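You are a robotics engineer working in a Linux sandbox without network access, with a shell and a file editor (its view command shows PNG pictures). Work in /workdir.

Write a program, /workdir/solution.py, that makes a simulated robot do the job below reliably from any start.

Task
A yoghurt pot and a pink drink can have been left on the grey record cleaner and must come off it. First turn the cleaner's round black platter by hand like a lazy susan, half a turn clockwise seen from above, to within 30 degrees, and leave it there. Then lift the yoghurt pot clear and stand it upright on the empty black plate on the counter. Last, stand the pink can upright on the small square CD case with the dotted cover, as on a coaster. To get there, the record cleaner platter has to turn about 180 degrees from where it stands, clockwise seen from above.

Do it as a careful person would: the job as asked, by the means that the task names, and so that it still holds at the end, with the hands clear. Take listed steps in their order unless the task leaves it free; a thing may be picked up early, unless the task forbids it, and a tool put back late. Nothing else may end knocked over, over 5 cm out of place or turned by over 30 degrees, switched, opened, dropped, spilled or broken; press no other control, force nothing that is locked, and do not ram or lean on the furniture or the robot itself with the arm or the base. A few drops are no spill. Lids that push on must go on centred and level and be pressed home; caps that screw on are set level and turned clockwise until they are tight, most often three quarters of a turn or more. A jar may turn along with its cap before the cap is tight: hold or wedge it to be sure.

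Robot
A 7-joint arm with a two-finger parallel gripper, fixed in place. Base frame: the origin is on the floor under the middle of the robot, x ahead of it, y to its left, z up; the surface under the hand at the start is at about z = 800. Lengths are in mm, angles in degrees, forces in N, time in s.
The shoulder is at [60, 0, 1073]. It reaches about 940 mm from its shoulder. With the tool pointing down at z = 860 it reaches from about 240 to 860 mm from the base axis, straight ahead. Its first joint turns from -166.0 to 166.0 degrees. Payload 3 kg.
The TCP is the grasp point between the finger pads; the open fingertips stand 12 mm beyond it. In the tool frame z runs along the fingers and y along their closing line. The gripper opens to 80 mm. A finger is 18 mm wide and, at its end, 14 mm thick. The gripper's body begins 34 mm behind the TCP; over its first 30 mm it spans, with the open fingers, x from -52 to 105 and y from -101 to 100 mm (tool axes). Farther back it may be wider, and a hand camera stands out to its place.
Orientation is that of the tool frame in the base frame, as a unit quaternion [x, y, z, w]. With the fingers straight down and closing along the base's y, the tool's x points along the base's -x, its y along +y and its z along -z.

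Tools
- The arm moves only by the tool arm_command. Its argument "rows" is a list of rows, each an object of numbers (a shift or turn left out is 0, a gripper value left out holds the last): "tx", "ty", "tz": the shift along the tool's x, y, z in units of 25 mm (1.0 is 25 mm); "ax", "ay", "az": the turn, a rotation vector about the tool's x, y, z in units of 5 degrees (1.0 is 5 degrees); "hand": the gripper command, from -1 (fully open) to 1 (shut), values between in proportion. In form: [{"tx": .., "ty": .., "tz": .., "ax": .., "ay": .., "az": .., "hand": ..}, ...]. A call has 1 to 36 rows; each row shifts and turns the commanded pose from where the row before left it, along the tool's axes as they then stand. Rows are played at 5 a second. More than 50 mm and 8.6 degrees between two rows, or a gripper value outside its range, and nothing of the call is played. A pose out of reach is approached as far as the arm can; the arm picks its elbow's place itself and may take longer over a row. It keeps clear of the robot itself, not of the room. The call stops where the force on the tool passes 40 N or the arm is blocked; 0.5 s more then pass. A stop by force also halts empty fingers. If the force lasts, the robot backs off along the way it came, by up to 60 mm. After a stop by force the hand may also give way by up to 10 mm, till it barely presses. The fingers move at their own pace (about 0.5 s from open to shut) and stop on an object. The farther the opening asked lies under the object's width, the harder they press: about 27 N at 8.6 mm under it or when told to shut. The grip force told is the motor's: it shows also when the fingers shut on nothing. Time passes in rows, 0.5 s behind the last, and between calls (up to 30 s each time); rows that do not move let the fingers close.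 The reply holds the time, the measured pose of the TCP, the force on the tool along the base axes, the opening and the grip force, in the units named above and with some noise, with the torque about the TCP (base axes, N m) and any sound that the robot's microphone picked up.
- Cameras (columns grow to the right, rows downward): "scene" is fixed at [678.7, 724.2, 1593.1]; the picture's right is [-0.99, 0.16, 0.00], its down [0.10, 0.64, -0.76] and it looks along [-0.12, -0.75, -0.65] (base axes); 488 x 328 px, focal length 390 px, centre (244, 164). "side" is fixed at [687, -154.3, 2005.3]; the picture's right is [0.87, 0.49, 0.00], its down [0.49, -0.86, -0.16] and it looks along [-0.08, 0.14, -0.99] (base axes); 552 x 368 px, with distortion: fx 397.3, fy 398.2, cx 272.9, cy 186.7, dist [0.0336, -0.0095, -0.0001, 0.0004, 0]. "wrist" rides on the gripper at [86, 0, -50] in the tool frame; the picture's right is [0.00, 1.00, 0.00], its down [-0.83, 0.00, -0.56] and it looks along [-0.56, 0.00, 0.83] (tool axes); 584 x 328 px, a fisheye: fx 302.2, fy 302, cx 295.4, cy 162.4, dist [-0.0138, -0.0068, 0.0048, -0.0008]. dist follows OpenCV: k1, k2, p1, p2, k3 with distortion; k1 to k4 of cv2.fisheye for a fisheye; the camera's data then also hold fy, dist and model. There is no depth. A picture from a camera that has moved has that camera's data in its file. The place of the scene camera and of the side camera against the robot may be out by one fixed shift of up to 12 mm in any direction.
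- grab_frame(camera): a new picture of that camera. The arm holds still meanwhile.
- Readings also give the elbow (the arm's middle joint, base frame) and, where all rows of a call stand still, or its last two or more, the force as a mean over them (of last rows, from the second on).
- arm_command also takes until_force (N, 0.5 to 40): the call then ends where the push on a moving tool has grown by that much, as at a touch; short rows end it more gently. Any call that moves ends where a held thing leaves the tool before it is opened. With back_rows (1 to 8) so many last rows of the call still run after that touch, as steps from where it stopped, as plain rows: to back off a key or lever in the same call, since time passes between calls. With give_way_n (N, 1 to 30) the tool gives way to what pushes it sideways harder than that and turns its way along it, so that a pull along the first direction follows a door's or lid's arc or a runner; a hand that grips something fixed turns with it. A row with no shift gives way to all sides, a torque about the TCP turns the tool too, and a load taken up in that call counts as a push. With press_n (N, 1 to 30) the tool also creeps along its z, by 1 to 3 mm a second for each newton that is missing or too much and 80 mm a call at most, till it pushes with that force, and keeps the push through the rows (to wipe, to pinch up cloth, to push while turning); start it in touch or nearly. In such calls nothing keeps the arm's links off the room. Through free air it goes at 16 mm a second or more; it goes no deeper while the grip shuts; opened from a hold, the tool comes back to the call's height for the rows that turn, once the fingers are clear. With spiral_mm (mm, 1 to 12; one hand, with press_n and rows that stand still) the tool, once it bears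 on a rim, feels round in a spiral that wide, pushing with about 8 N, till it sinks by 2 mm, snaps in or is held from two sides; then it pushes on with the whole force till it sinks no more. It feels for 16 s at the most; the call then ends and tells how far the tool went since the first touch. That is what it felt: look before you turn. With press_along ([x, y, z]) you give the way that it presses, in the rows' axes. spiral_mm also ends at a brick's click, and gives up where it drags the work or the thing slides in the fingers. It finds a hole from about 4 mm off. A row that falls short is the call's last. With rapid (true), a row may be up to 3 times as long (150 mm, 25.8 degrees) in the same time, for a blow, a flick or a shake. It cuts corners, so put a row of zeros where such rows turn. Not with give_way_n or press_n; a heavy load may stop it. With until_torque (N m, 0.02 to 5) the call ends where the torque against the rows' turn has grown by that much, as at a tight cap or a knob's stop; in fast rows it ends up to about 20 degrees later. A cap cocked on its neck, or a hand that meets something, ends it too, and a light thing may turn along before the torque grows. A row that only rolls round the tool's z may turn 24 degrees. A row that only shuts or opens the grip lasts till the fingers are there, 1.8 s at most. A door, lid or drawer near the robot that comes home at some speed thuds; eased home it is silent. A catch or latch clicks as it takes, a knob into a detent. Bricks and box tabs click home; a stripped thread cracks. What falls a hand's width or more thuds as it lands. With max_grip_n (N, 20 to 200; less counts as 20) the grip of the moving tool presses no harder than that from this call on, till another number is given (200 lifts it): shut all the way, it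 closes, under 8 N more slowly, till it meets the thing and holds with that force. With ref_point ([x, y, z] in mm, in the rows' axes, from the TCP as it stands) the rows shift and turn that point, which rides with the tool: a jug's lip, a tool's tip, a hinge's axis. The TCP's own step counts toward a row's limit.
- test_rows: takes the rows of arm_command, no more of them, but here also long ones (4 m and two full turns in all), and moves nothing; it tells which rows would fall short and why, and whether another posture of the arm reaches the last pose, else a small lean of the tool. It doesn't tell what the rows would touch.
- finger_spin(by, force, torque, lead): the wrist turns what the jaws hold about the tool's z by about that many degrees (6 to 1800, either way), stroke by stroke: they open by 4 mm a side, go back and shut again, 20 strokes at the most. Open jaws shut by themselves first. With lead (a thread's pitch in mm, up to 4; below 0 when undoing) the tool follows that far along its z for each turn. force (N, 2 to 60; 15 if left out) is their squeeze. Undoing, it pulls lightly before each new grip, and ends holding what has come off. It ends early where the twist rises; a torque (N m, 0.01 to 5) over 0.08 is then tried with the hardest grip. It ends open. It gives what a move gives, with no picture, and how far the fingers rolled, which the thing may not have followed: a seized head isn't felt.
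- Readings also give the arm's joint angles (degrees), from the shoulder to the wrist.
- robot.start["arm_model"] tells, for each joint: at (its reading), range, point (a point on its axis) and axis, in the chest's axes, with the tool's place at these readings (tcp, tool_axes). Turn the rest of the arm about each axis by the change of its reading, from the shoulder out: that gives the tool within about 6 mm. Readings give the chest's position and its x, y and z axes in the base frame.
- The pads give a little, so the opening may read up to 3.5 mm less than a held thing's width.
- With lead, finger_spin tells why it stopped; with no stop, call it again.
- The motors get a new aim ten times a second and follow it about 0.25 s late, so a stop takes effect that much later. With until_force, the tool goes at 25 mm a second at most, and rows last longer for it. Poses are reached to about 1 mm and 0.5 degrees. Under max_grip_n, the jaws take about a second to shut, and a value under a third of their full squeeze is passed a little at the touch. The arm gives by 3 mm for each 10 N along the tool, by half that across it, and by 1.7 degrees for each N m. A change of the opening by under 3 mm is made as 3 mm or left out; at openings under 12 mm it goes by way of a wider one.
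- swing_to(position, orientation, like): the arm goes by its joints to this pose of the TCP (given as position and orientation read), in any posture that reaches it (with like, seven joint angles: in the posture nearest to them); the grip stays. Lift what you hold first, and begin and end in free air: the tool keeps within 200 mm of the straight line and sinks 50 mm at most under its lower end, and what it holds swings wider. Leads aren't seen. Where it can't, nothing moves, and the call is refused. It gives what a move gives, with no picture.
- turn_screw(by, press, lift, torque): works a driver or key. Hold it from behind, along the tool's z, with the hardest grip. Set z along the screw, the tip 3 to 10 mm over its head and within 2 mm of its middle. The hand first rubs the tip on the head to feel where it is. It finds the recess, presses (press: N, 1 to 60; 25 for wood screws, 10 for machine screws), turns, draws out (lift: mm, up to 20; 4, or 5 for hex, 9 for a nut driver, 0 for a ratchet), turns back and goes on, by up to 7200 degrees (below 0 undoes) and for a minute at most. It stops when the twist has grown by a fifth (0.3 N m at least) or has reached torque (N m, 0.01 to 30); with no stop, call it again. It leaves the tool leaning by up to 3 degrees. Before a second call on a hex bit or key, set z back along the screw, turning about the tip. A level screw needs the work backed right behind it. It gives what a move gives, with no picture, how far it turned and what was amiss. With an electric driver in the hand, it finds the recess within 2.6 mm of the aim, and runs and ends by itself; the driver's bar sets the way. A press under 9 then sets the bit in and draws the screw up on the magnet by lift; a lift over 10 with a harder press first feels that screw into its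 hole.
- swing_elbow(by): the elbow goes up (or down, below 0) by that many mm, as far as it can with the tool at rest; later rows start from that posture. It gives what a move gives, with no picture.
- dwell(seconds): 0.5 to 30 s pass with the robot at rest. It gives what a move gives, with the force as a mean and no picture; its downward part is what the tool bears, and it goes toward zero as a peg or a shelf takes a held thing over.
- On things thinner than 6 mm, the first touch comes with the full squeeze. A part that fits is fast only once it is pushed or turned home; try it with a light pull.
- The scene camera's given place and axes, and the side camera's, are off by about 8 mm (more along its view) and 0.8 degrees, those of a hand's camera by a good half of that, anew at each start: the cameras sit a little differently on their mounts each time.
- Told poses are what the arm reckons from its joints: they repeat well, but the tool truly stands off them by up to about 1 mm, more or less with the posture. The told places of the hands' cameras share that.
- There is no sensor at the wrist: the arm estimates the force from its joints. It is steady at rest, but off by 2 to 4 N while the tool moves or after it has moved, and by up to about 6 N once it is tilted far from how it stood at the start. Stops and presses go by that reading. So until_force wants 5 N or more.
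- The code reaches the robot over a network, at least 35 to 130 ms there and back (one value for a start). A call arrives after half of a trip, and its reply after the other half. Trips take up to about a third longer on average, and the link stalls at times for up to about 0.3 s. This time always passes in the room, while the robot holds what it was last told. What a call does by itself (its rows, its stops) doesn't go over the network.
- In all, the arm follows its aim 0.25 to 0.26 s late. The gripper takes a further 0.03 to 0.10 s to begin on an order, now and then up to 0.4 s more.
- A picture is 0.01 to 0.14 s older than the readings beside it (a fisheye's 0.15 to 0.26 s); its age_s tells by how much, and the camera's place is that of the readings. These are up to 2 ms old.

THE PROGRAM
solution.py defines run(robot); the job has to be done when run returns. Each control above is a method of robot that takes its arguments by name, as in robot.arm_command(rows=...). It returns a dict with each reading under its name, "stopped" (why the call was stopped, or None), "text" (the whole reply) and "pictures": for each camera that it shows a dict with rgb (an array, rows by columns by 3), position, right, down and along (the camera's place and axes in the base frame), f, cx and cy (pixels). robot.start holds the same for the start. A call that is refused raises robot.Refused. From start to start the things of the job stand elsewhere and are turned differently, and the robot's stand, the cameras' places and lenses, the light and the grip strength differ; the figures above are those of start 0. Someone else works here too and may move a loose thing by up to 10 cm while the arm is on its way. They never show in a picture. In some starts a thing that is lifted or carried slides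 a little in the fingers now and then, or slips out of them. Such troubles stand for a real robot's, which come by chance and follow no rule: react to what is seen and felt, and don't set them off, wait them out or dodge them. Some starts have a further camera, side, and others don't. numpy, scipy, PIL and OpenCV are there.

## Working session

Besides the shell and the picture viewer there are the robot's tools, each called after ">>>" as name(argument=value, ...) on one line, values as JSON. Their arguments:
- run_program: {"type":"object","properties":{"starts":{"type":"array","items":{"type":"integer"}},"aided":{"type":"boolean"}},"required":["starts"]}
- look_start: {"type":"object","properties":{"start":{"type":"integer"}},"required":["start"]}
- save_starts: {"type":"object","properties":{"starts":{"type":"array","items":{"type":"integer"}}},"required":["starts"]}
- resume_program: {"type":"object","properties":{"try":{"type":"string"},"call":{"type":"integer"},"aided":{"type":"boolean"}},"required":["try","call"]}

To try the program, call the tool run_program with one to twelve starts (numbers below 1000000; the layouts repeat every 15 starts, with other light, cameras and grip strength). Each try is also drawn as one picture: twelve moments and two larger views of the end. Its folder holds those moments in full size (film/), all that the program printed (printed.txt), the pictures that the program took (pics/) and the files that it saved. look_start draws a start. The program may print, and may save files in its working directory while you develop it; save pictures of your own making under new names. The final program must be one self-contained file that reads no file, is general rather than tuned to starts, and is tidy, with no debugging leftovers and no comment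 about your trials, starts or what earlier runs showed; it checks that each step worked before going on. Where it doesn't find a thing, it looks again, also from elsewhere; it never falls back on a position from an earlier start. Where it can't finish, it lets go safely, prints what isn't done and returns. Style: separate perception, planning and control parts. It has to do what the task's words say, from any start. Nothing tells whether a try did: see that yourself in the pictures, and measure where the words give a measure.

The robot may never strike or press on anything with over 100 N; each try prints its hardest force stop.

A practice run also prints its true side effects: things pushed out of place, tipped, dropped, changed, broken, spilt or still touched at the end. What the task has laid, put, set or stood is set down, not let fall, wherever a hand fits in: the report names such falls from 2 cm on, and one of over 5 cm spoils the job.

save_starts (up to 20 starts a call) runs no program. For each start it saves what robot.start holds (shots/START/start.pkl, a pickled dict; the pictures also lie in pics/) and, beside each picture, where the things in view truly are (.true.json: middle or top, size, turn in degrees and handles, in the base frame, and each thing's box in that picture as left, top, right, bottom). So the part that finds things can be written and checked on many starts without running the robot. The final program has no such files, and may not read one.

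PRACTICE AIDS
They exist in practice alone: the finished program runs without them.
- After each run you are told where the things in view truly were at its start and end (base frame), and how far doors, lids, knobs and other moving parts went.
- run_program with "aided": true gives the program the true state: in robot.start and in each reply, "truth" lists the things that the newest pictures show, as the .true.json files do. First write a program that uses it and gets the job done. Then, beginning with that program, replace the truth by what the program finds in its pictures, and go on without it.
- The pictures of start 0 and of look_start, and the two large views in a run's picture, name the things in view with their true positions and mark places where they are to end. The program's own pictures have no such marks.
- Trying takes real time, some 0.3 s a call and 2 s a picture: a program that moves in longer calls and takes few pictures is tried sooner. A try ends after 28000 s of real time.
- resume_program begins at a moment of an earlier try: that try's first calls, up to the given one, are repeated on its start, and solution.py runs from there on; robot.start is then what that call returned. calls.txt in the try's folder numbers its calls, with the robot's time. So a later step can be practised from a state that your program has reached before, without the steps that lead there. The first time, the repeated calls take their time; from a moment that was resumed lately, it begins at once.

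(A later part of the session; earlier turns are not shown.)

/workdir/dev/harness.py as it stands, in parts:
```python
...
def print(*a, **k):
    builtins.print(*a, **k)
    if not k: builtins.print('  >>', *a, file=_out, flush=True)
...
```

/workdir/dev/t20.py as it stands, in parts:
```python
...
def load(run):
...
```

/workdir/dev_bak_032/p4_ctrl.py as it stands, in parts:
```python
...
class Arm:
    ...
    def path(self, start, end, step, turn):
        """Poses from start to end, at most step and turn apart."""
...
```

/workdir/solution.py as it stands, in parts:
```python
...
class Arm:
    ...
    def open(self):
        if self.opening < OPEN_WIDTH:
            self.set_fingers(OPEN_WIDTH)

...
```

>>> run_program(starts=[712,713,714,715,716,717,718,719,720,721], aided=false)

```text
start 712: the program ran to its end; ended at 224 s after 90 calls; force stops 0; side effects: none; picture: runs/045_start712/film.png
truly, at the start (base frame, mm): record cleaner platter middle [338.0, 748.0, 924.0], turned to -0.0 degrees (shut 0.0, open 360.0); yoghurt pot middle [377.0, 800.0, 966.0], turned -96.0 degrees; side plate middle [166.0, 375.0, 810.0], turned 44.0 degrees; drink can middle [253.0, 733.0, 989.0], turned -59.0 degrees; compact disc case middle [884.0, 387.0, 805.0], turned -153.0 degrees; record cleaner vacuum button middle [304.0, 544.0, 913.0], slid to -0.0 (shut 0.0, open 2.0)
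truly, at the end (base frame, mm): record cleaner platter middle [338.0, 748.0, 924.0], turned to 185.9 degrees (shut 0.0, open 360.0); yoghurt pot middle [187.0, 367.0, 840.0], turned 83.0 degrees; side plate middle [166.0, 375.0, 810.0], turned 44.0 degrees; drink can middle [884.0, 387.0, 868.0], turned 70.0 degrees; compact disc case middle [884.0, 387.0, 805.0], turned -153.0 degrees; record cleaner fluid button middle [332.0, 516.0, 913.0], slid to -0.0 (shut 0.0, open 2.0); record cleaner turn button middle [361.0, 488.0, 913.0], slid to -0.0 (shut 0.0, open 2.0); record cleaner vacuum button middle [304.0, 544.0, 913.0], slid to -0.0 (shut 0.0, open 2.0); record cleaner power button middle [389.0, 460.0, 913.0], slid to -0.0 (shut 0.0, open 2.0); record cleaner velvet lips middle [471.0, 563.0, 935.0], slid to -0.0 (shut 0.0, open 4.0); velvet record brush middle [0.0, 566.0, 816.0], turned 125.0 degrees; disc polisher crank middle [500.0, 266.0, 850.0], turned to 0.0 degrees (shut 0.0, open 360.0)
truly, parts that move: record cleaner platter turns from 0 (shut) to 360 (open) degrees: -0 at the start, -0.4 to 186.4 on the way, 185.9 at the end; record cleaner vacuum button slides from 0 (shut) to 2 (open) mm: -0 at the start, -0 to -0 on the way, -0 at the end; record cleaner fluid button slides from 0 (shut) to 2 (open) mm: -0 at the start, -0 to -0 on the way, -0 at the end; record cleaner turn button slides from 0 (shut) to 2 (open) mm: -0 at the start, -0 to -0 on the way, -0 at the end; record cleaner power button slides from 0 (shut) to 2 (open) mm: -0 at the start, -0 to -0 on the way, -0 at the end; record cleaner velvet lips slides from 0 (shut) to 4 (open) mm: -0 at the start, -0 to -0 on the way, -0 at the end; record cleaner suction arm turns from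 0 (shut) to 50 (open) degrees: 0 at the start, 0 to 0 on the way, 0 at the end; disc polisher lid turns from 0 (shut) to 105 (open) degrees: -0 at the start, -0 to -0 on the way, -0 at the end
Done; the platter has turned by 186 degrees.

start 713: the program ran to its end; ended at 212 s after 86 calls; force stops 0; side effects: none; picture: runs/045_start713/film.png
truly, at the start (base frame, mm): record cleaner platter middle [338.0, 748.0, 924.0], turned to -0.0 degrees (shut 0.0, open 360.0); yoghurt pot middle [383.0, 785.0, 966.0], turned -50.0 degrees; side plate middle [175.0, 402.0, 810.0], turned 125.0 degrees; drink can middle [261.0, 770.0, 989.0], turned -42.0 degrees; compact disc case middle [769.0, 266.0, 805.0], turned -94.0 degrees; record cleaner vacuum button middle [304.0, 544.0, 913.0], slid to -0.0 (shut 0.0, open 2.0); record cleaner fluid button middle [332.0, 516.0, 913.0], slid to -0.0 (shut 0.0, open 2.0); record cleaner turn button middle [361.0, 488.0, 913.0], slid to -0.0 (shut 0.0, open 2.0); record cleaner power button middle [389.0, 460.0, 913.0], slid to -0.0 (shut 0.0, open 2.0); record cleaner velvet lips middle [471.0, 563.0, 935.0], slid to -0.0 (shut 0.0, open 4.0); record cleaner suction arm middle [516.0, 608.0, 948.0], turned to 0.0 degrees (shut 0.0, open 50.0); record cleaner middle [361.0, 700.0, 867.0], turned -45.0 degrees; velvet record brush middle [0.0, 566.0, 816.0], turned 125.0 degrees
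truly, at the end (base frame, mm): record cleaner platter middle [338.0, 748.0, 924.0], turned to 183.5 degrees (shut 0.0, open 360.0); yoghurt pot middle [177.0, 401.0, 840.0], turned 129.0 degrees; side plate middle [175.0, 402.0, 810.0], turned 125.0 degrees; drink can middle [772.0, 268.0, 868.0], turned 91.0 degrees; compact disc case middle [769.0, 266.0, 805.0], turned -94.0 degrees; record cleaner fluid button middle [332.0, 516.0, 913.0], slid to -0.0 (shut 0.0, open 2.0); record cleaner vacuum button middle [304.0, 544.0, 913.0], slid to -0.0 (shut 0.0, open 2.0); record cleaner turn button middle [361.0, 488.0, 913.0], slid to -0.0 (shut 0.0, open 2.0); record cleaner power button middle [389.0, 460.0, 913.0], slid to -0.0 (shut 0.0, open 2.0); record cleaner velvet lips middle [471.0, 563.0, 935.0], slid to -0.0 (shut 0.0, open 4.0); velvet record brush middle [0.0, 566.0, 816.0], turned 125.0 degrees
truly, parts that move: record cleaner platter turns from 0 (shut) to 360 (open) degrees: -0 at the start, -0.2 to 183.5 on the way, 183.5 at the end; record cleaner vacuum button slides from 0 (shut) to 2 (open) mm: -0 at the start, -0 to -0 on the way, -0 at the end; record cleaner fluid button slides from 0 (shut) to 2 (open) mm: -0 at the start, -0 to -0 on the way, -0 at the end; record cleaner turn button slides from 0 (shut) to 2 (open) mm: -0 at the start, -0 to -0 on the way, -0 at the end; record cleaner power button slides from 0 (shut) to 2 (open) mm: -0 at the start, -0 to -0 on the way, -0 at the end; record cleaner velvet lips slides from 0 (shut) to 4 (open) mm: -0 at the start, -0 to -0 on the way, -0 at the end; record cleaner suction arm turns from 0 (shut) to 50 (open) degrees: 0 at the start, 0 to 0 on the way, 0 at the end; disc polisher lid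 turns from 0 (shut) to 105 (open) degrees: -0 at the start, -0 to -0 on the way, -0 at the end
Done; the platter has turned by 182 degrees.

start 714: the program ran to its end; ended at 221 s after 88 calls; force stops 0; side effects: none; picture: runs/045_start714/film.png
truly, at the start (base frame, mm): record cleaner platter middle [338.0, 748.0, 924.0], turned to -0.0 degrees (shut 0.0, open 360.0); yoghurt pot middle [378.0, 745.0, 966.0], turned 58.0 degrees; side plate middle [158.0, 411.0, 810.0], turned 111.0 degrees; drink can middle [288.0, 672.0, 989.0], turned 155.0 degrees; compact disc case middle [816.0, 225.0, 805.0], turned 100.0 degrees; record cleaner power button middle [389.0, 460.0, 913.0], slid to -0.0 (shut 0.0, open 2.0); record cleaner turn button middle [361.0, 488.0, 913.0], slid to -0.0 (shut 0.0, open 2.0); record cleaner fluid button middle [332.0, 516.0, 913.0], slid to -0.0 (shut 0.0, open 2.0)
truly, at the end (base frame, mm): record cleaner platter middle [338.0, 748.0, 924.0], turned to 180.2 degrees (shut 0.0, open 360.0); yoghurt pot middle [157.0, 409.0, 840.0], turned -119.0 degrees; side plate middle [158.0, 411.0, 810.0], turned 111.0 degrees; drink can middle [816.0, 223.0, 868.0], turned -77.0 degrees; compact disc case middle [816.0, 225.0, 805.0], turned 100.0 degrees; record cleaner vacuum button middle [304.0, 544.0, 913.0], slid to -0.0 (shut 0.0, open 2.0); record cleaner fluid button middle [332.0, 516.0, 913.0], slid to -0.0 (shut 0.0, open 2.0); record cleaner turn button middle [361.0, 488.0, 913.0], slid to -0.0 (shut 0.0, open 2.0); record cleaner power button middle [389.0, 460.0, 913.0], slid to -0.0 (shut 0.0, open 2.0); velvet record brush middle [0.0, 566.0, 816.0], turned 125.0 degrees; record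 cleaner velvet lips middle [471.0, 563.0, 935.0], slid to -0.0 (shut 0.0, open 4.0)
truly, parts that move: record cleaner platter turns from 0 (shut) to 360 (open) degrees: -0 at the start, -0.1 to 181.1 on the way, 180.2 at the end; record cleaner power button slides from 0 (shut) to 2 (open) mm: -0 at the start, -0 to -0 on the way, -0 at the end; record cleaner turn button slides from 0 (shut) to 2 (open) mm: -0 at the start, -0 to -0 on the way, -0 at the end; record cleaner fluid button slides from 0 (shut) to 2 (open) mm: -0 at the start, -0 to -0 on the way, -0 at the end; record cleaner vacuum button slides from 0 (shut) to 2 (open) mm: -0 at the start, -0 to -0 on the way, -0 at the end; record cleaner velvet lips slides from 0 (shut) to 4 (open) mm: -0 at the start, -0 to -0 on the way, -0 at the end; record cleaner suction arm turns from 0 (shut) to 50 (open) degrees: 0 at the start, 0 to 0 on the way, 0 at the end; disc polisher crank turns from 0 (shut) to 360 (open) degrees: 0 at the start, 0 to 0 on the way, 0 at the end
Done; the platter has turned by 181 degrees.

start 715: the program ran to its end; ended at 191 s after 77 calls; force stops 0; side effects: none; picture: runs/045_start715/film.png
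truly, at the start (base frame, mm): record cleaner platter middle [374.0, 713.0, 924.0], turned to -0.0 degrees (shut 0.0, open 360.0); yoghurt pot middle [444.0, 745.0, 966.0], turned -29.0 degrees; side plate middle [253.0, 334.0, 810.0], turned -127.0 degrees; drink can middle [307.0, 682.0, 989.0], turned -42.0 degrees; compact disc case middle [852.0, 317.0, 805.0], turned -44.0 degrees; disc polisher crank middle [536.0, 231.0, 850.0], turned to 0.0 degrees (shut 0.0, open 360.0)
truly, at the end (base frame, mm): record cleaner platter middle [374.0, 713.0, 924.0], turned to 182.5 degrees (shut 0.0, open 360.0); yoghurt pot middle [251.0, 332.0, 840.0], turned 141.0 degrees; side plate middle [253.0, 334.0, 810.0], turned -127.0 degrees; drink can middle [852.0, 318.0, 868.0], turned 96.0 degrees; compact disc case middle [852.0, 317.0, 805.0], turned -44.0 degrees; record cleaner turn button middle [396.0, 452.0, 913.0], slid to -0.0 (shut 0.0, open 2.0); record cleaner fluid button middle [368.0, 481.0, 913.0], slid to -0.0 (shut 0.0, open 2.0); record cleaner power button middle [424.0, 424.0, 913.0], slid to -0.0 (shut 0.0, open 2.0); record cleaner vacuum button middle [340.0, 509.0, 913.0], slid to -0.0 (shut 0.0, open 2.0); record cleaner velvet lips middle [506.0, 527.0, 935.0], slid to -0.0 (shut 0.0, open 4.0); disc polisher crank middle [536.0, 231.0, 850.0], turned to 0.0 degrees (shut 0.0, open 360.0); record cleaner suction arm middle [551.0, 572.0, 948.0], turned to 0.0 degrees (shut 0.0, open 50.0); velvet record brush middle [35.0, 530.0, 816.0], turned 125.0 degrees
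truly, parts that move: record cleaner platter turns from 0 (shut) to 360 (open) degrees: -0 at the start, -0.2 to 182.5 on the way, 182.5 at the end; disc polisher crank turns from 0 (shut) to 360 (open) degrees: 0 at the start, 0 to 0 on the way, 0 at the end; record cleaner vacuum button slides from 0 (shut) to 2 (open) mm: -0 at the start, -0 to -0 on the way, -0 at the end; record cleaner fluid button slides from 0 (shut) to 2 (open) mm: -0 at the start, -0 to -0 on the way, -0 at the end; record cleaner turn button slides from 0 (shut) to 2 (open) mm: -0 at the start, -0 to -0 on the way, -0 at the end; record cleaner power button slides from 0 (shut) to 2 (open) mm: -0 at the start, -0 to -0 on the way, -0 at the end; record cleaner velvet lips slides from 0 (shut) to 4 (open) mm: -0 at the start, -0 to -0 on the way, -0 at the end; record cleaner suction arm turns from 0 (shut) to 50 (open) degrees: 0 at the start, 0 to 0 on the way, 0 at the end
Done; the platter has turned by 183 degrees.

start 716: the program ran to its end; ended at 180 s after 70 calls; force stops 0; side effects: none; picture: runs/045_start716/film.png
truly, at the start (base frame, mm): record cleaner platter middle [374.0, 713.0, 924.0], turned to -0.0 degrees (shut 0.0, open 360.0); yoghurt pot middle [398.0, 767.0, 966.0], turned -17.0 degrees; side plate middle [246.0, 304.0, 810.0], turned -131.0 degrees; drink can middle [345.0, 665.0, 989.0], turned -150.0 degrees; compact disc case middle [878.0, 255.0, 805.0], turned 43.0 degrees
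truly, at the end (base frame, mm): record cleaner platter middle [374.0, 713.0, 924.0], turned to 184.4 degrees (shut 0.0, open 360.0); yoghurt pot middle [248.0, 306.0, 840.0], turned 151.0 degrees; side plate middle [246.0, 304.0, 810.0], turned -131.0 degrees; drink can middle [875.0, 255.0, 868.0], turned -22.0 degrees; compact disc case middle [878.0, 255.0, 805.0], turned 43.0 degrees; record cleaner turn button middle [396.0, 452.0, 913.0], slid to -0.0 (shut 0.0, open 2.0); record cleaner fluid button middle [368.0, 481.0, 913.0], slid to -0.0 (shut 0.0, open 2.0); record cleaner power button middle [424.0, 424.0, 913.0], slid to -0.0 (shut 0.0, open 2.0); record cleaner vacuum button middle [340.0, 509.0, 913.0], slid to -0.0 (shut 0.0, open 2.0); record cleaner velvet lips middle [506.0, 527.0, 935.0], slid to -0.0 (shut 0.0, open 4.0); disc polisher crank middle [536.0, 231.0, 850.0], turned to 0.0 degrees (shut 0.0, open 360.0); record cleaner suction arm middle [551.0, 572.0, 948.0], turned to 0.0 degrees (shut 0.0, open 50.0)
truly, parts that move: record cleaner platter turns from 0 (shut) to 360 (open) degrees: -0 at the start, -0 to 184.4 on the way, 184.4 at the end; record cleaner vacuum button slides from 0 (shut) to 2 (open) mm: -0 at the start, -0 to -0 on the way, -0 at the end; record cleaner fluid button slides from 0 (shut) to 2 (open) mm: -0 at the start, -0 to -0 on the way, -0 at the end; record cleaner turn button slides from 0 (shut) to 2 (open) mm: -0 at the start, -0 to -0 on the way, -0 at the end; record cleaner power button slides from 0 (shut) to 2 (open) mm: -0 at the start, -0 to -0 on the way, -0 at the end; record cleaner velvet lips slides from 0 (shut) to 4 (open) mm: -0 at the start, -0 to -0 on the way, -0 at the end; record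 cleaner suction arm turns from 0 (shut) to 50 (open) degrees: 0 at the start, 0 to 0 on the way, 0 at the end; disc polisher lid turns from 0 (shut) to 105 (open) degrees: -0 at the start, -0 to -0 on the way, -0 at the end
Done; the platter has turned by 184 degrees.

start 717: the program ran to its end; ended at 215 s after 85 calls; force stops 0; side effects: none; picture: runs/045_start717/film.png
truly, at the start (base frame, mm): record cleaner platter middle [338.0, 748.0, 924.0], turned to 0.0 degrees (shut 0.0, open 360.0); yoghurt pot middle [418.0, 807.0, 966.0], turned 119.0 degrees; side plate middle [228.0, 346.0, 810.0], turned 139.0 degrees; drink can middle [271.0, 736.0, 989.0], turned -52.0 degrees; compact disc case middle [738.0, 228.0, 805.0], turned -13.0 degrees; disc polisher crank middle [500.0, 266.0, 850.0], turned to 0.0 degrees (shut 0.0, open 360.0); disc middle [580.0, 42.0, 801.0], turned 29.0 degrees; disc polisher middle [552.0, 325.0, 820.0], turned -45.0 degrees; disc polisher lid middle [586.0, 360.0, 842.0], turned to -0.0 degrees (shut 0.0, open 105.0)
truly, at the end (base frame, mm): record cleaner platter middle [338.0, 748.0, 924.0], turned to 181.1 degrees (shut 0.0, open 360.0); yoghurt pot middle [229.0, 345.0, 840.0], turned -71.0 degrees; side plate middle [228.0, 346.0, 810.0], turned 139.0 degrees; drink can middle [736.0, 229.0, 868.0], turned 80.0 degrees; compact disc case middle [738.0, 228.0, 805.0], turned -13.0 degrees; record cleaner turn button middle [361.0, 488.0, 913.0], slid to -0.0 (shut 0.0, open 2.0); record cleaner power button middle [389.0, 460.0, 913.0], slid to -0.0 (shut 0.0, open 2.0); record cleaner fluid button middle [332.0, 516.0, 913.0], slid to -0.0 (shut 0.0, open 2.0); record cleaner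 vacuum button middle [304.0, 544.0, 913.0], slid to -0.0 (shut 0.0, open 2.0); record cleaner velvet lips middle [471.0, 563.0, 935.0], slid to -0.0 (shut 0.0, open 4.0); disc polisher crank middle [500.0, 266.0, 850.0], turned to 0.0 degrees (shut 0.0, open 360.0); record cleaner suction arm middle [516.0, 608.0, 948.0], turned to 0.0 degrees (shut 0.0, open 50.0)
truly, parts that move: record cleaner platter turns from 0 (shut) to 360 (open) degrees: 0 at the start, 0 to 181.1 on the way, 181.1 at the end; disc polisher crank turns from 0 (shut) to 360 (open) degrees: 0 at the start, 0 to 0 on the way, 0 at the end; disc polisher lid turns from 0 (shut) to 105 (open) degrees: -0 at the start, -0 to -0 on the way, -0 at the end; record cleaner vacuum button slides from 0 (shut) to 2 (open) mm: -0 at the start, -0 to -0 on the way, -0 at the end; record cleaner fluid button slides from 0 (shut) to 2 (open) mm: -0 at the start, -0 to -0 on the way, -0 at the end; record cleaner turn button slides from 0 (shut) to 2 (open) mm: -0 at the start, -0 to -0 on the way, -0 at the end; record cleaner power button slides from 0 (shut) to 2 (open) mm: -0 at the start, -0 to -0 on the way, -0 at the end; record cleaner velvet lips slides from 0 (shut) to 4 (open) mm: -0 at the start, -0 to -0 on the way, -0 at the end
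Done; the platter has turned by 182 degrees.

start 718: the program ran to its end; ended at 177 s after 70 calls; force stops 0; side effects: none; picture: runs/045_start718/film.png
truly, at the start (base frame, mm): record cleaner platter middle [409.0, 607.0, 924.0], turned to -0.0 degrees (shut 0.0, open 360.0); yoghurt pot middle [372.0, 689.0, 966.0], turned 111.0 degrees; side plate middle [361.0, 163.0, 810.0], turned 45.0 degrees; drink can middle [400.0, 564.0, 989.0], turned -48.0 degrees; compact disc case middle [916.0, 195.0, 805.0], turned -37.0 degrees; velvet record brush middle [71.0, 424.0, 816.0], turned 125.0 degrees; record cleaner vacuum button middle [375.0, 403.0, 913.0], slid to -0.0 (shut 0.0, open 2.0); record cleaner fluid button middle [403.0, 375.0, 913.0], slid to -0.0 (shut 0.0, open 2.0); record cleaner turn button middle [431.0, 346.0, 913.0], slid to -0.0 (shut 0.0, open 2.0)
truly, at the end (base frame, mm): record cleaner platter middle [409.0, 607.0, 924.0], turned to 180.8 degrees (shut 0.0, open 360.0); yoghurt pot middle [359.0, 162.0, 840.0], turned -93.0 degrees; side plate middle [361.0, 163.0, 810.0], turned 45.0 degrees; drink can middle [915.0, 196.0, 868.0], turned 84.0 degrees; compact disc case middle [916.0, 195.0, 805.0], turned -37.0 degrees; record cleaner power button middle [460.0, 318.0, 913.0], slid to -0.0 (shut 0.0, open 2.0); record cleaner turn button middle [431.0, 346.0, 913.0], slid to -0.0 (shut 0.0, open 2.0); record cleaner fluid button middle [403.0, 375.0, 913.0], slid to -0.0 (shut 0.0, open 2.0); record cleaner vacuum button middle [375.0, 403.0, 913.0], slid to -0.0 (shut 0.0, open 2.0); record cleaner velvet lips middle [542.0, 421.0, 935.0], slid to -0.0 (shut 0.0, open 4.0); disc polisher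 crank middle [571.0, 125.0, 850.0], turned to 0.0 degrees (shut 0.0, open 360.0); record cleaner suction arm middle [587.0, 466.0, 948.0], turned to 0.0 degrees (shut 0.0, open 50.0); disc polisher middle [622.0, 184.0, 820.0], turned -45.0 degrees; disc polisher lid middle [657.0, 218.0, 842.0], turned to -0.0 degrees (shut 0.0, open 105.0)
truly, parts that move: record cleaner platter turns from 0 (shut) to 360 (open) degrees: -0 at the start, -0.1 to 180.8 on the way, 180.8 at the end; record cleaner vacuum button slides from 0 (shut) to 2 (open) mm: -0 at the start, -0 to -0 on the way, -0 at the end; record cleaner fluid button slides from 0 (shut) to 2 (open) mm: -0 at the start, -0 to -0 on the way, -0 at the end; record cleaner turn button slides from 0 (shut) to 2 (open) mm: -0 at the start, -0 to -0 on the way, -0 at the end; record cleaner power button slides from 0 (shut) to 2 (open) mm: -0 at the start, -0 to -0 on the way, -0 at the end; record cleaner velvet lips slides from 0 (shut) to 4 (open) mm: -0 at the start, -0 to -0 on the way, -0 at the end; record cleaner suction arm turns from 0 (shut) to 50 (open) degrees: 0 at the start, 0 to 0 on the way, 0 at the end; disc polisher crank turns from 0 (shut) to 360 (open) degrees: 0 at the start, 0 to 0 on the way, 0 at the end
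Done; the platter has turned by 181 degrees.

start 719: the program ran to its end; ended at 213 s after 85 calls; force stops 0; side effects: none; picture: runs/045_start719/film.png
truly, at the start (base frame, mm): record cleaner platter middle [338.0, 748.0, 924.0], turned to -0.0 degrees (shut 0.0, open 360.0); yoghurt pot middle [403.0, 768.0, 966.0], turned -68.0 degrees; side plate middle [187.0, 363.0, 810.0], turned -142.0 degrees; drink can middle [326.0, 689.0, 989.0], turned -42.0 degrees; compact disc case middle [805.0, 225.0, 805.0], turned -141.0 degrees; disc polisher crank middle [500.0, 266.0, 850.0], turned to 0.0 degrees (shut 0.0, open 360.0); disc middle [580.0, 42.0, 801.0], turned 29.0 degrees; disc polisher middle [552.0, 325.0, 820.0], turned -45.0 degrees; record cleaner power button middle [389.0, 460.0, 913.0], slid to -0.0 (shut 0.0, open 2.0); disc polisher lid middle [586.0, 360.0, 842.0], turned to -0.0 degrees (shut 0.0, open 105.0)
truly, at the end (base frame, mm): record cleaner platter middle [338.0, 748.0, 924.0], turned to 177.3 degrees (shut 0.0, open 360.0); yoghurt pot middle [185.0, 361.0, 840.0], turned 112.0 degrees; side plate middle [187.0, 363.0, 810.0], turned -142.0 degrees; drink can middle [807.0, 223.0, 868.0], turned 86.0 degrees; compact disc case middle [805.0, 225.0, 805.0], turned -141.0 degrees; record cleaner fluid button middle [332.0, 516.0, 913.0], slid to -0.0 (shut 0.0, open 2.0); record cleaner turn button middle [361.0, 488.0, 913.0], slid to -0.0 (shut 0.0, open 2.0); record cleaner vacuum button middle [304.0, 544.0, 913.0], slid to -0.0 (shut 0.0, open 2.0); record cleaner power button middle [389.0, 460.0, 913.0], slid to -0.0 (shut 0.0, open 2.0); record cleaner velvet lips middle [471.0,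 563.0, 935.0], slid to -0.0 (shut 0.0, open 4.0); velvet record brush middle [0.0, 566.0, 816.0], turned 125.0 degrees; disc polisher crank middle [500.0, 266.0, 850.0], turned to 0.0 degrees (shut 0.0, open 360.0)
truly, parts that move: record cleaner platter turns from 0 (shut) to 360 (open) degrees: -0 at the start, -0 to 177.8 on the way, 177.3 at the end; disc polisher crank turns from 0 (shut) to 360 (open) degrees: 0 at the start, 0 to 0 on the way, 0 at the end; record cleaner power button slides from 0 (shut) to 2 (open) mm: -0 at the start, -0 to -0 on the way, -0 at the end; disc polisher lid turns from 0 (shut) to 105 (open) degrees: -0 at the start, -0 to -0 on the way, -0 at the end; record cleaner fluid button slides from 0 (shut) to 2 (open) mm: -0 at the start, -0 to -0 on the way, -0 at the end; record cleaner vacuum button slides from 0 (shut) to 2 (open) mm: -0 at the start, -0 to -0 on the way, -0 at the end; record cleaner turn button slides from 0 (shut) to 2 (open) mm: -0 at the start, -0 to -0 on the way, -0 at the end; record cleaner velvet lips slides from 0 (shut) to 4 (open) mm: -0 at the start, -0 to -0 on the way, -0 at the end
Done; the platter has turned by 178 degrees.

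start 720: the program ran to its end; ended at 181 s after 70 calls; force stops 0; side effects: none; picture: runs/045_start720/film.png
truly, at the start (base frame, mm): record cleaner platter middle [768.0, 290.0, 924.0], turned to -0.0 degrees (shut 0.0, open 360.0); yoghurt pot middle [795.0, 314.0, 966.0], turned 90.0 degrees; side plate middle [418.0, 166.0, 810.0], turned -175.0 degrees; drink can middle [682.0, 283.0, 989.0], turned 21.0 degrees; compact disc case middle [614.0, -391.0, 805.0], turned -122.0 degrees; disc polisher crank middle [542.0, -165.0, 850.0], turned to 0.0 degrees (shut 0.0, open 360.0); disc middle [440.0, -380.0, 801.0], turned -16.0 degrees; disc polisher middle [620.0, -160.0, 820.0], turned -90.0 degrees
truly, at the end (base frame, mm): record cleaner platter middle [768.0, 290.0, 924.0], turned to 179.3 degrees (shut 0.0, open 360.0); yoghurt pot middle [416.0, 166.0, 840.0], turned -86.0 degrees; side plate middle [418.0, 166.0, 810.0], turned -175.0 degrees; drink can middle [618.0, -392.0, 868.0], turned 146.0 degrees; compact disc case middle [614.0, -391.0, 805.0], turned -122.0 degrees; record cleaner vacuum button middle [600.0, 170.0, 913.0], slid to -0.0 (shut 0.0, open 2.0); record cleaner fluid button middle [600.0, 130.0, 913.0], slid to -0.0 (shut 0.0, open 2.0); record cleaner turn button middle [600.0, 90.0, 913.0], slid to -0.0 (shut 0.0, open 2.0); record cleaner power button middle [600.0, 50.0, 913.0], slid to -0.0 (shut 0.0, open 2.0); record cleaner velvet lips middle [731.0, 65.0, 935.0], slid to -0.0 (shut 0.0, open 4.0); velvet record brush middle [400.0, 400.0, 816.0], turned 80.0 degrees; record cleaner suction arm middle [795.0, 65.0, 948.0], turned to 0.0 degrees (shut 0.0, open 50.0)
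truly, parts that move: record cleaner platter turns from 0 (shut) to 360 (open) degrees: -0 at the start, -0.2 to 179.7 on the way, 179.3 at the end; disc polisher crank turns from 0 (shut) to 360 (open) degrees: 0 at the start, 0 to 0 on the way, 0 at the end; record cleaner vacuum button slides from 0 (shut) to 2 (open) mm: -0 at the start, -0 to -0 on the way, -0 at the end; record cleaner fluid button slides from 0 (shut) to 2 (open) mm: -0 at the start, -0 to -0 on the way, -0 at the end; record cleaner turn button slides from 0 (shut) to 2 (open) mm: -0 at the start, -0 to -0 on the way, -0 at the end; record cleaner power button slides from 0 (shut) to 2 (open) mm: -0 at the start, -0 to -0 on the way, -0 at the end; record cleaner velvet lips slides from 0 (shut) to 4 (open) mm: -0 at the start, -0 to -0 on the way, -0 at the end; record cleaner suction arm turns from 0 (shut) to 50 (open) degrees: 0 at the start, 0 to 0 on the way, 0 at the end
Done; the platter has turned by 179 degrees.

start 721: the program ran to its end; ended at 172 s after 72 calls; force stops 0; side effects: none; picture: runs/045_start721/film.png
truly, at the start (base frame, mm): record cleaner platter middle [718.0, 290.0, 924.0], turned to -0.0 degrees (shut 0.0, open 360.0); yoghurt pot middle [778.0, 342.0, 966.0], turned -160.0 degrees; side plate middle [371.0, 55.0, 810.0], turned 87.0 degrees; drink can middle [675.0, 325.0, 989.0], turned -96.0 degrees; compact disc case middle [812.0, -301.0, 805.0], turned -164.0 degrees; disc polisher crank middle [492.0, -165.0, 850.0], turned to 0.0 degrees (shut 0.0, open 360.0); record cleaner power button middle [550.0, 50.0, 913.0], slid to -0.0 (shut 0.0, open 2.0); disc middle [390.0, -380.0, 801.0], turned -16.0 degrees;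 disc polisher middle [570.0, -160.0, 820.0], turned -90.0 degrees
truly, at the end (base frame, mm): record cleaner platter middle [718.0, 290.0, 924.0], turned to 177.2 degrees (shut 0.0, open 360.0); yoghurt pot middle [375.0, 53.0, 840.0], turned 160.0 degrees; side plate middle [371.0, 55.0, 810.0], turned 87.0 degrees; drink can middle [813.0, -302.0, 868.0], turned 41.0 degrees; compact disc case middle [812.0, -301.0, 805.0], turned -164.0 degrees; record cleaner power button middle [550.0, 50.0, 913.0], slid to -0.0 (shut 0.0, open 2.0); record cleaner turn button middle [550.0, 90.0, 913.0], slid to -0.0 (shut 0.0, open 2.0); record cleaner fluid button middle [550.0, 130.0, 913.0], slid to -0.0 (shut 0.0, open 2.0); record cleaner vacuum button middle [550.0, 170.0, 913.0], slid to -0.0 (shut 0.0, open 2.0); record cleaner velvet lips middle [681.0, 65.0, 935.0], slid to -0.0 (shut 0.0, open 4.0); record cleaner suction arm middle [745.0, 65.0, 948.0], turned to 0.0 degrees (shut 0.0, open 50.0); disc polisher crank middle [492.0, -165.0, 850.0], turned to 0.0 degrees (shut 0.0, open 360.0); disc polisher middle [570.0, -160.0, 820.0], turned -90.0 degrees; disc polisher lid middle [619.0, -160.0, 842.0], turned to -0.0 degrees (shut 0.0, open 105.0); record cleaner middle [700.0, 240.0, 867.0], turned -90.0 degrees
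truly, parts that move: record cleaner platter turns from 0 (shut) to 360 (open) degrees: -0 at the start, -0.5 to 178.3 on the way, 177.2 at the end; disc polisher crank turns from 0 (shut) to 360 (open) degrees: 0 at the start, 0 to 0 on the way, 0 at the end; record cleaner power button slides from 0 (shut) to 2 (open) mm: -0 at the start, -0 to -0 on the way, -0 at the end; record cleaner fluid button slides from 0 (shut) to 2 (open) mm: -0 at the start, -0 to -0 on the way, -0 at the end; record cleaner vacuum button slides from 0 (shut) to 2 (open) mm: -0 at the start, -0 to -0 on the way, -0 at the end; record cleaner turn button slides from 0 (shut) to 2 (open) mm: -0 at the start, -0 to -0 on the way, -0 at the end; record cleaner velvet lips slides from 0 (shut) to 4 (open) mm: -0 at the start, -0 to -0 on the way, -0 at the end; record cleaner suction arm turns from 0 (shut) to 50 (open) degrees: 0 at the start, 0 to 0 on the way, 0 at the end
Done; the platter has turned by 177 degrees.
```

```bash
cd /workdir && md5sum solution.py && wc -l solution.py && ls runs | tail -15 && ls runs/045_start712
```

```text
8d0e1638700ace5a2a09bf856aa73b58  solution.py
1883 solution.py
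044_start409
044_start505
044_start600
044_start602
044_start611
045_start712
045_start713
045_start714
045_start715
045_start716
045_start717
045_start718
045_start719
045_start720
045_start721
calls.txt
film
film.png
pics
printed.txt
solution.py
```

View /workdir/runs/045_start712/film.png

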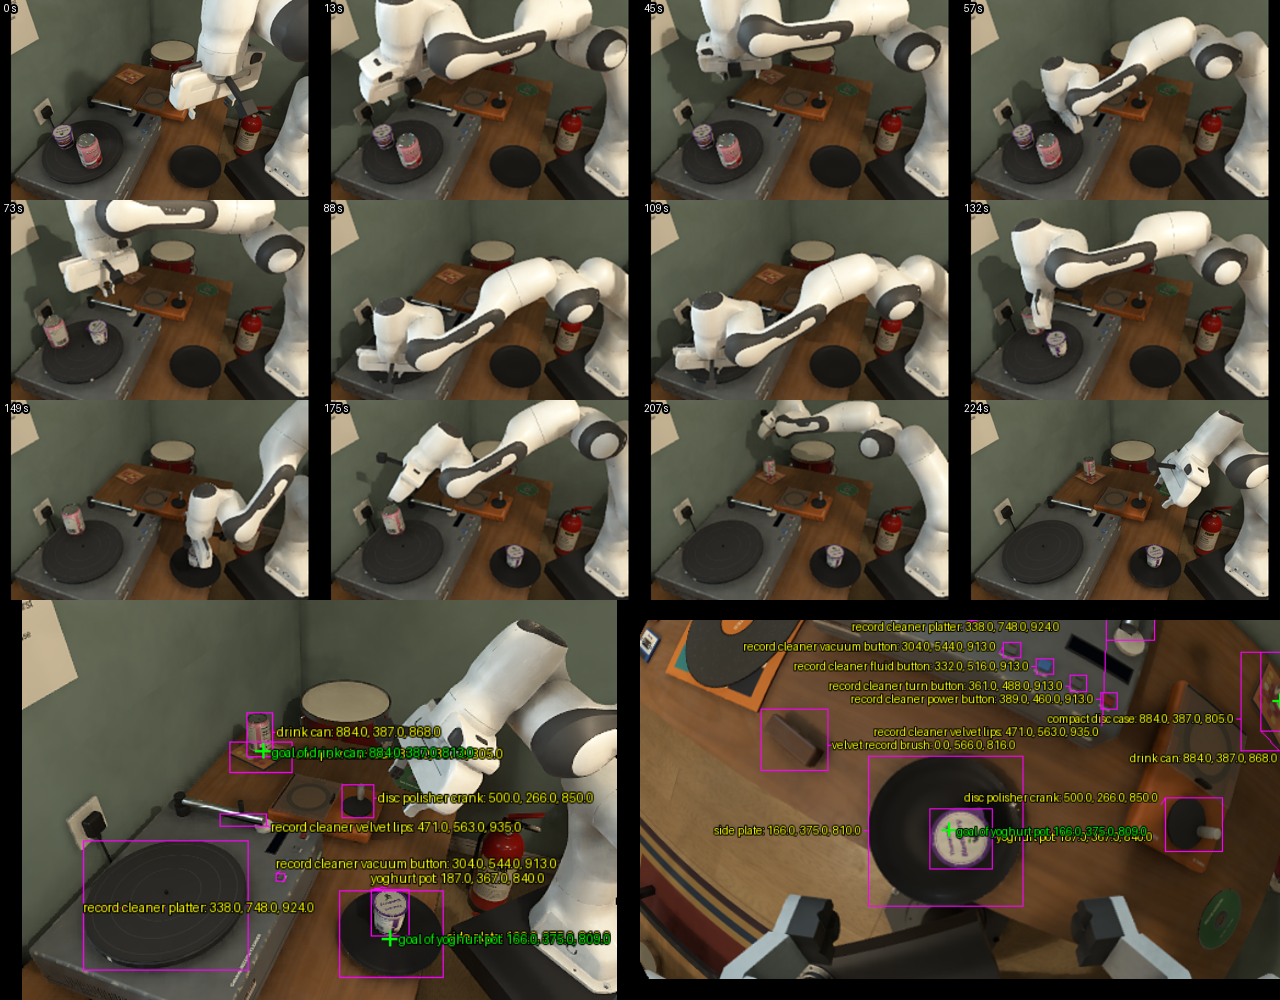

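```bash
cd /workdir && cat runs/045_start712/printed.txt; echo; cat runs/045_start712/calls.txt | cut -c1-200 | tail -50; ls runs/045_start712/pics; cmp solution.py runs/045_start712/solution.py && echo same
```

```text
Done; the platter has turned by 186 degrees.

41 113.4 s grab_frame
42 121.8 s arm_command
43 122.9 s arm_command
44 123.1 s grab_frame
45 124.9 s arm_command
46 132.3 s arm_command
47 132.4 s grab_frame
48 134.3 s arm_command
49 134.4 s grab_frame
50 136.0 s arm_command
51 138.8 s arm_command
52 141.2 s arm_command
53 143.2 s arm_command
54 146.9 s arm_command
55 147.0 s grab_frame
56 149.3 s arm_command
57 151.0 s arm_command
58 154.1 s arm_command
59 155.2 s arm_command
60 156.8 s arm_command
61 159.0 s arm_command
62 162.4 s arm_command
63 162.6 s grab_frame
64 167.2 s arm_command
65 167.2 s grab_frame
66 175.4 s arm_command
67 176.6 s arm_command
68 176.8 s grab_frame
69 178.6 s arm_command
70 178.7 s grab_frame
71 180.4 s arm_command
72 183.2 s arm_command
73 184.8 s arm_command
74 186.8 s arm_command
75 192.0 s arm_command
76 192.1 s grab_frame
77 194.6 s arm_command
78 196.2 s arm_command
79 199.1 s arm_command
80 200.4 s arm_command
81 202.0 s arm_command
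82 204.2 s arm_command
83 206.6 s arm_command
84 206.8 s grab_frame
85 215.4 s arm_command
86 217.0 s arm_command
87 217.1 s grab_frame
88 221.6 s arm_command
89 221.7 s grab_frame
90 224.1 s arm_command
000_scene.json
000_scene.png
000_side.json
000_side.png
000_wrist.json
000_wrist.png
003_wrist.json
003_wrist.png
005_wrist.json
005_wrist.png
008_wrist.json
008_wrist.png
010_wrist.json
010_wrist.png
013_wrist.json
013_wrist.png
016_wrist.json
016_wrist.png
018_wrist.json
018_wrist.png
021_wrist.json
021_wrist.png
025_wrist.json
025_wrist.png
034_wrist.json
034_wrist.png
036_wrist.json
036_wrist.png
045_wrist.json
045_wrist.png
047_wrist.json
047_wrist.png
055_wrist.json
055_wrist.png
059_wrist.json
059_wrist.png
063_wrist.json
063_wrist.png
065_wrist.json
065_wrist.png
072_wrist.json
072_wrist.png
082_wrist.json
082_wrist.png
084_wrist.json
084_wrist.png
088_wrist.json
088_wrist.png
090_wrist.json
090_wrist.png
097_wrist.json
097_wrist.png
107_wrist.json
107_wrist.png
110_wrist.json
110_wrist.png
113_wrist.json
113_wrist.png
same
```

View /workdir/runs/045_start719/film.png

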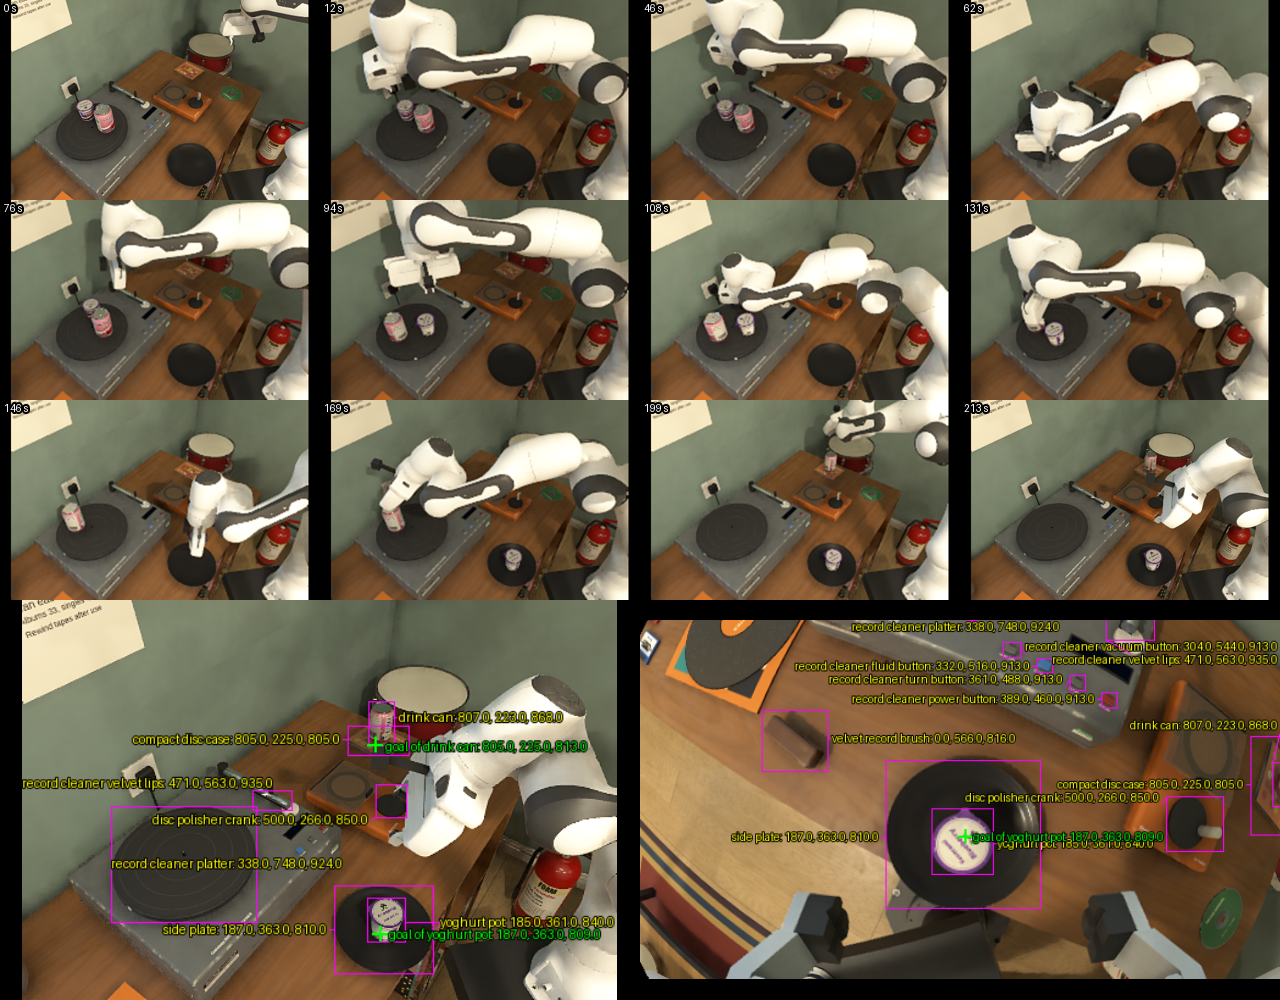

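```bash
cd /workdir && cat runs/045_start712/calls.txt | head -42 | tr '\n' ';'; echo; python3 - <<'E'
import json,glob,os
from PIL import Image, ImageDraw
fs=sorted(glob.glob('runs/045_start712/pics/*_wrist.png'))
for f in fs:
    j=json.load(open(f[:-4]+'.json'))
    print(os.path.basename(f),[round(x) for x in j['position']],[round(x,2) for x in j['along']])
W,H=390,219
sheet=Image.new('RGB',(W*4,H*((len(fs)+3)//4)))
for i,f in enumerate(fs):
    im=Image.open(f).convert('RGB').resize((W,H)); ImageDraw.Draw(im).text((3,3),os.path.basename(f)[:3],fill=(255,255,0))
    sheet.paste(im,((i%4)*W,(i//4)*H))
sheet.save('/tmp/s712.png')
E
grep -n "plate" solution.py | grep -v platter | head -80
```

```text
1 5.3 s arm_command;2 5.4 s grab_frame;3 8.8 s arm_command;4 8.9 s grab_frame;5 12.6 s arm_command;6 12.7 s grab_frame;7 16.9 s arm_command;8 17.0 s grab_frame;9 21.1 s arm_command;10 21.1 s grab_frame;11 40.0 s arm_command;12 40.1 s grab_frame;13 43.0 s arm_command;14 43.0 s grab_frame;15 45.0 s arm_command;16 45.1 s grab_frame;17 50.4 s arm_command;18 53.8 s arm_command;19 53.9 s grab_frame;20 57.3 s arm_command;21 59.8 s arm_command;22 67.0 s arm_command;23 69.0 s arm_command;24 73.2 s arm_command;25 73.3 s grab_frame;26 77.6 s arm_command;27 77.7 s grab_frame;28 81.7 s arm_command;29 84.2 s arm_command;30 87.8 s arm_command;31 89.8 s arm_command;32 93.7 s arm_command;33 93.8 s grab_frame;34 98.0 s arm_command;35 98.2 s grab_frame;36 102.3 s arm_command;37 105.0 s arm_command;38 107.4 s arm_command;39 109.4 s arm_command;40 113.2 s arm_command;41 113.4 s grab_frame;42 121.8 s arm_command;
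000_wrist.png [-61, 459, 1306] [0.56, 0.0, -0.83]
003_wrist.png [148, 290, 1285] [0.11, 0.36, -0.93]
005_wrist.png [407, 551, 1271] [-0.29, 0.33, -0.9]
008_wrist.png [316, 723, 1296] [-0.26, -0.08, -0.96]
010_wrist.png [582, 369, 1273] [-0.0, -0.0, -1.0]
013_wrist.png [337, 735, 1294] [-0.01, -0.0, -1.0]
016_wrist.png [552, 537, 1154] [-0.44, 0.44, -0.79]
018_wrist.png [414, 615, 1273] [-0.32, 0.12, -0.94]
021_wrist.png [415, 615, 1272] [-0.33, 0.12, -0.94]
025_wrist.png [415, 560, 1203] [-0.05, 0.51, -0.86]
034_wrist.png [187, 627, 1272] [0.34, 0.06, -0.94]
036_wrist.png [137, 670, 1188] [0.58, 0.31, -0.75]
045_wrist.png [185, 628, 1272] [0.34, 0.06, -0.94]
047_wrist.png [128, 771, 1193] [0.61, 0.07, -0.79]
055_wrist.png [187, 628, 1272] [0.34, 0.06, -0.94]
059_wrist.png [94, 911, 1152] [-0.02, -0.04, -1.0]
063_wrist.png [268, 620, 1160] [0.18, 0.54, -0.82]
065_wrist.png [267, 620, 1091] [0.18, 0.53, -0.83]
072_wrist.png [143, 293, 1039] [0.16, 0.54, -0.83]
082_wrist.png [111, 183, 1107] [0.16, 0.54, -0.83]
084_wrist.png [47, 345, 1146] [0.33, 0.09, -0.94]
088_wrist.png [418, 739, 1235] [0.08, 0.17, -0.98]
090_wrist.png [417, 743, 1165] [0.08, 0.16, -0.98]
097_wrist.png [814, 355, 1034] [0.17, 0.09, -0.98]
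107_wrist.png [886, 389, 1172] [-0.0, -0.01, -1.0]
110_wrist.png [93, 911, 1156] [-0.02, -0.03, -1.0]
113_wrist.png [200, 411, 1168] [-0.0, -0.0, -1.0]
48:           goal="black plate", play=35.0)
763:def sight_plate(view, near, within):
764:    """The middle of the plate's well."""
817:SIGHT_GOAL = {POT: sight_plate, CAN: sight_case}
```

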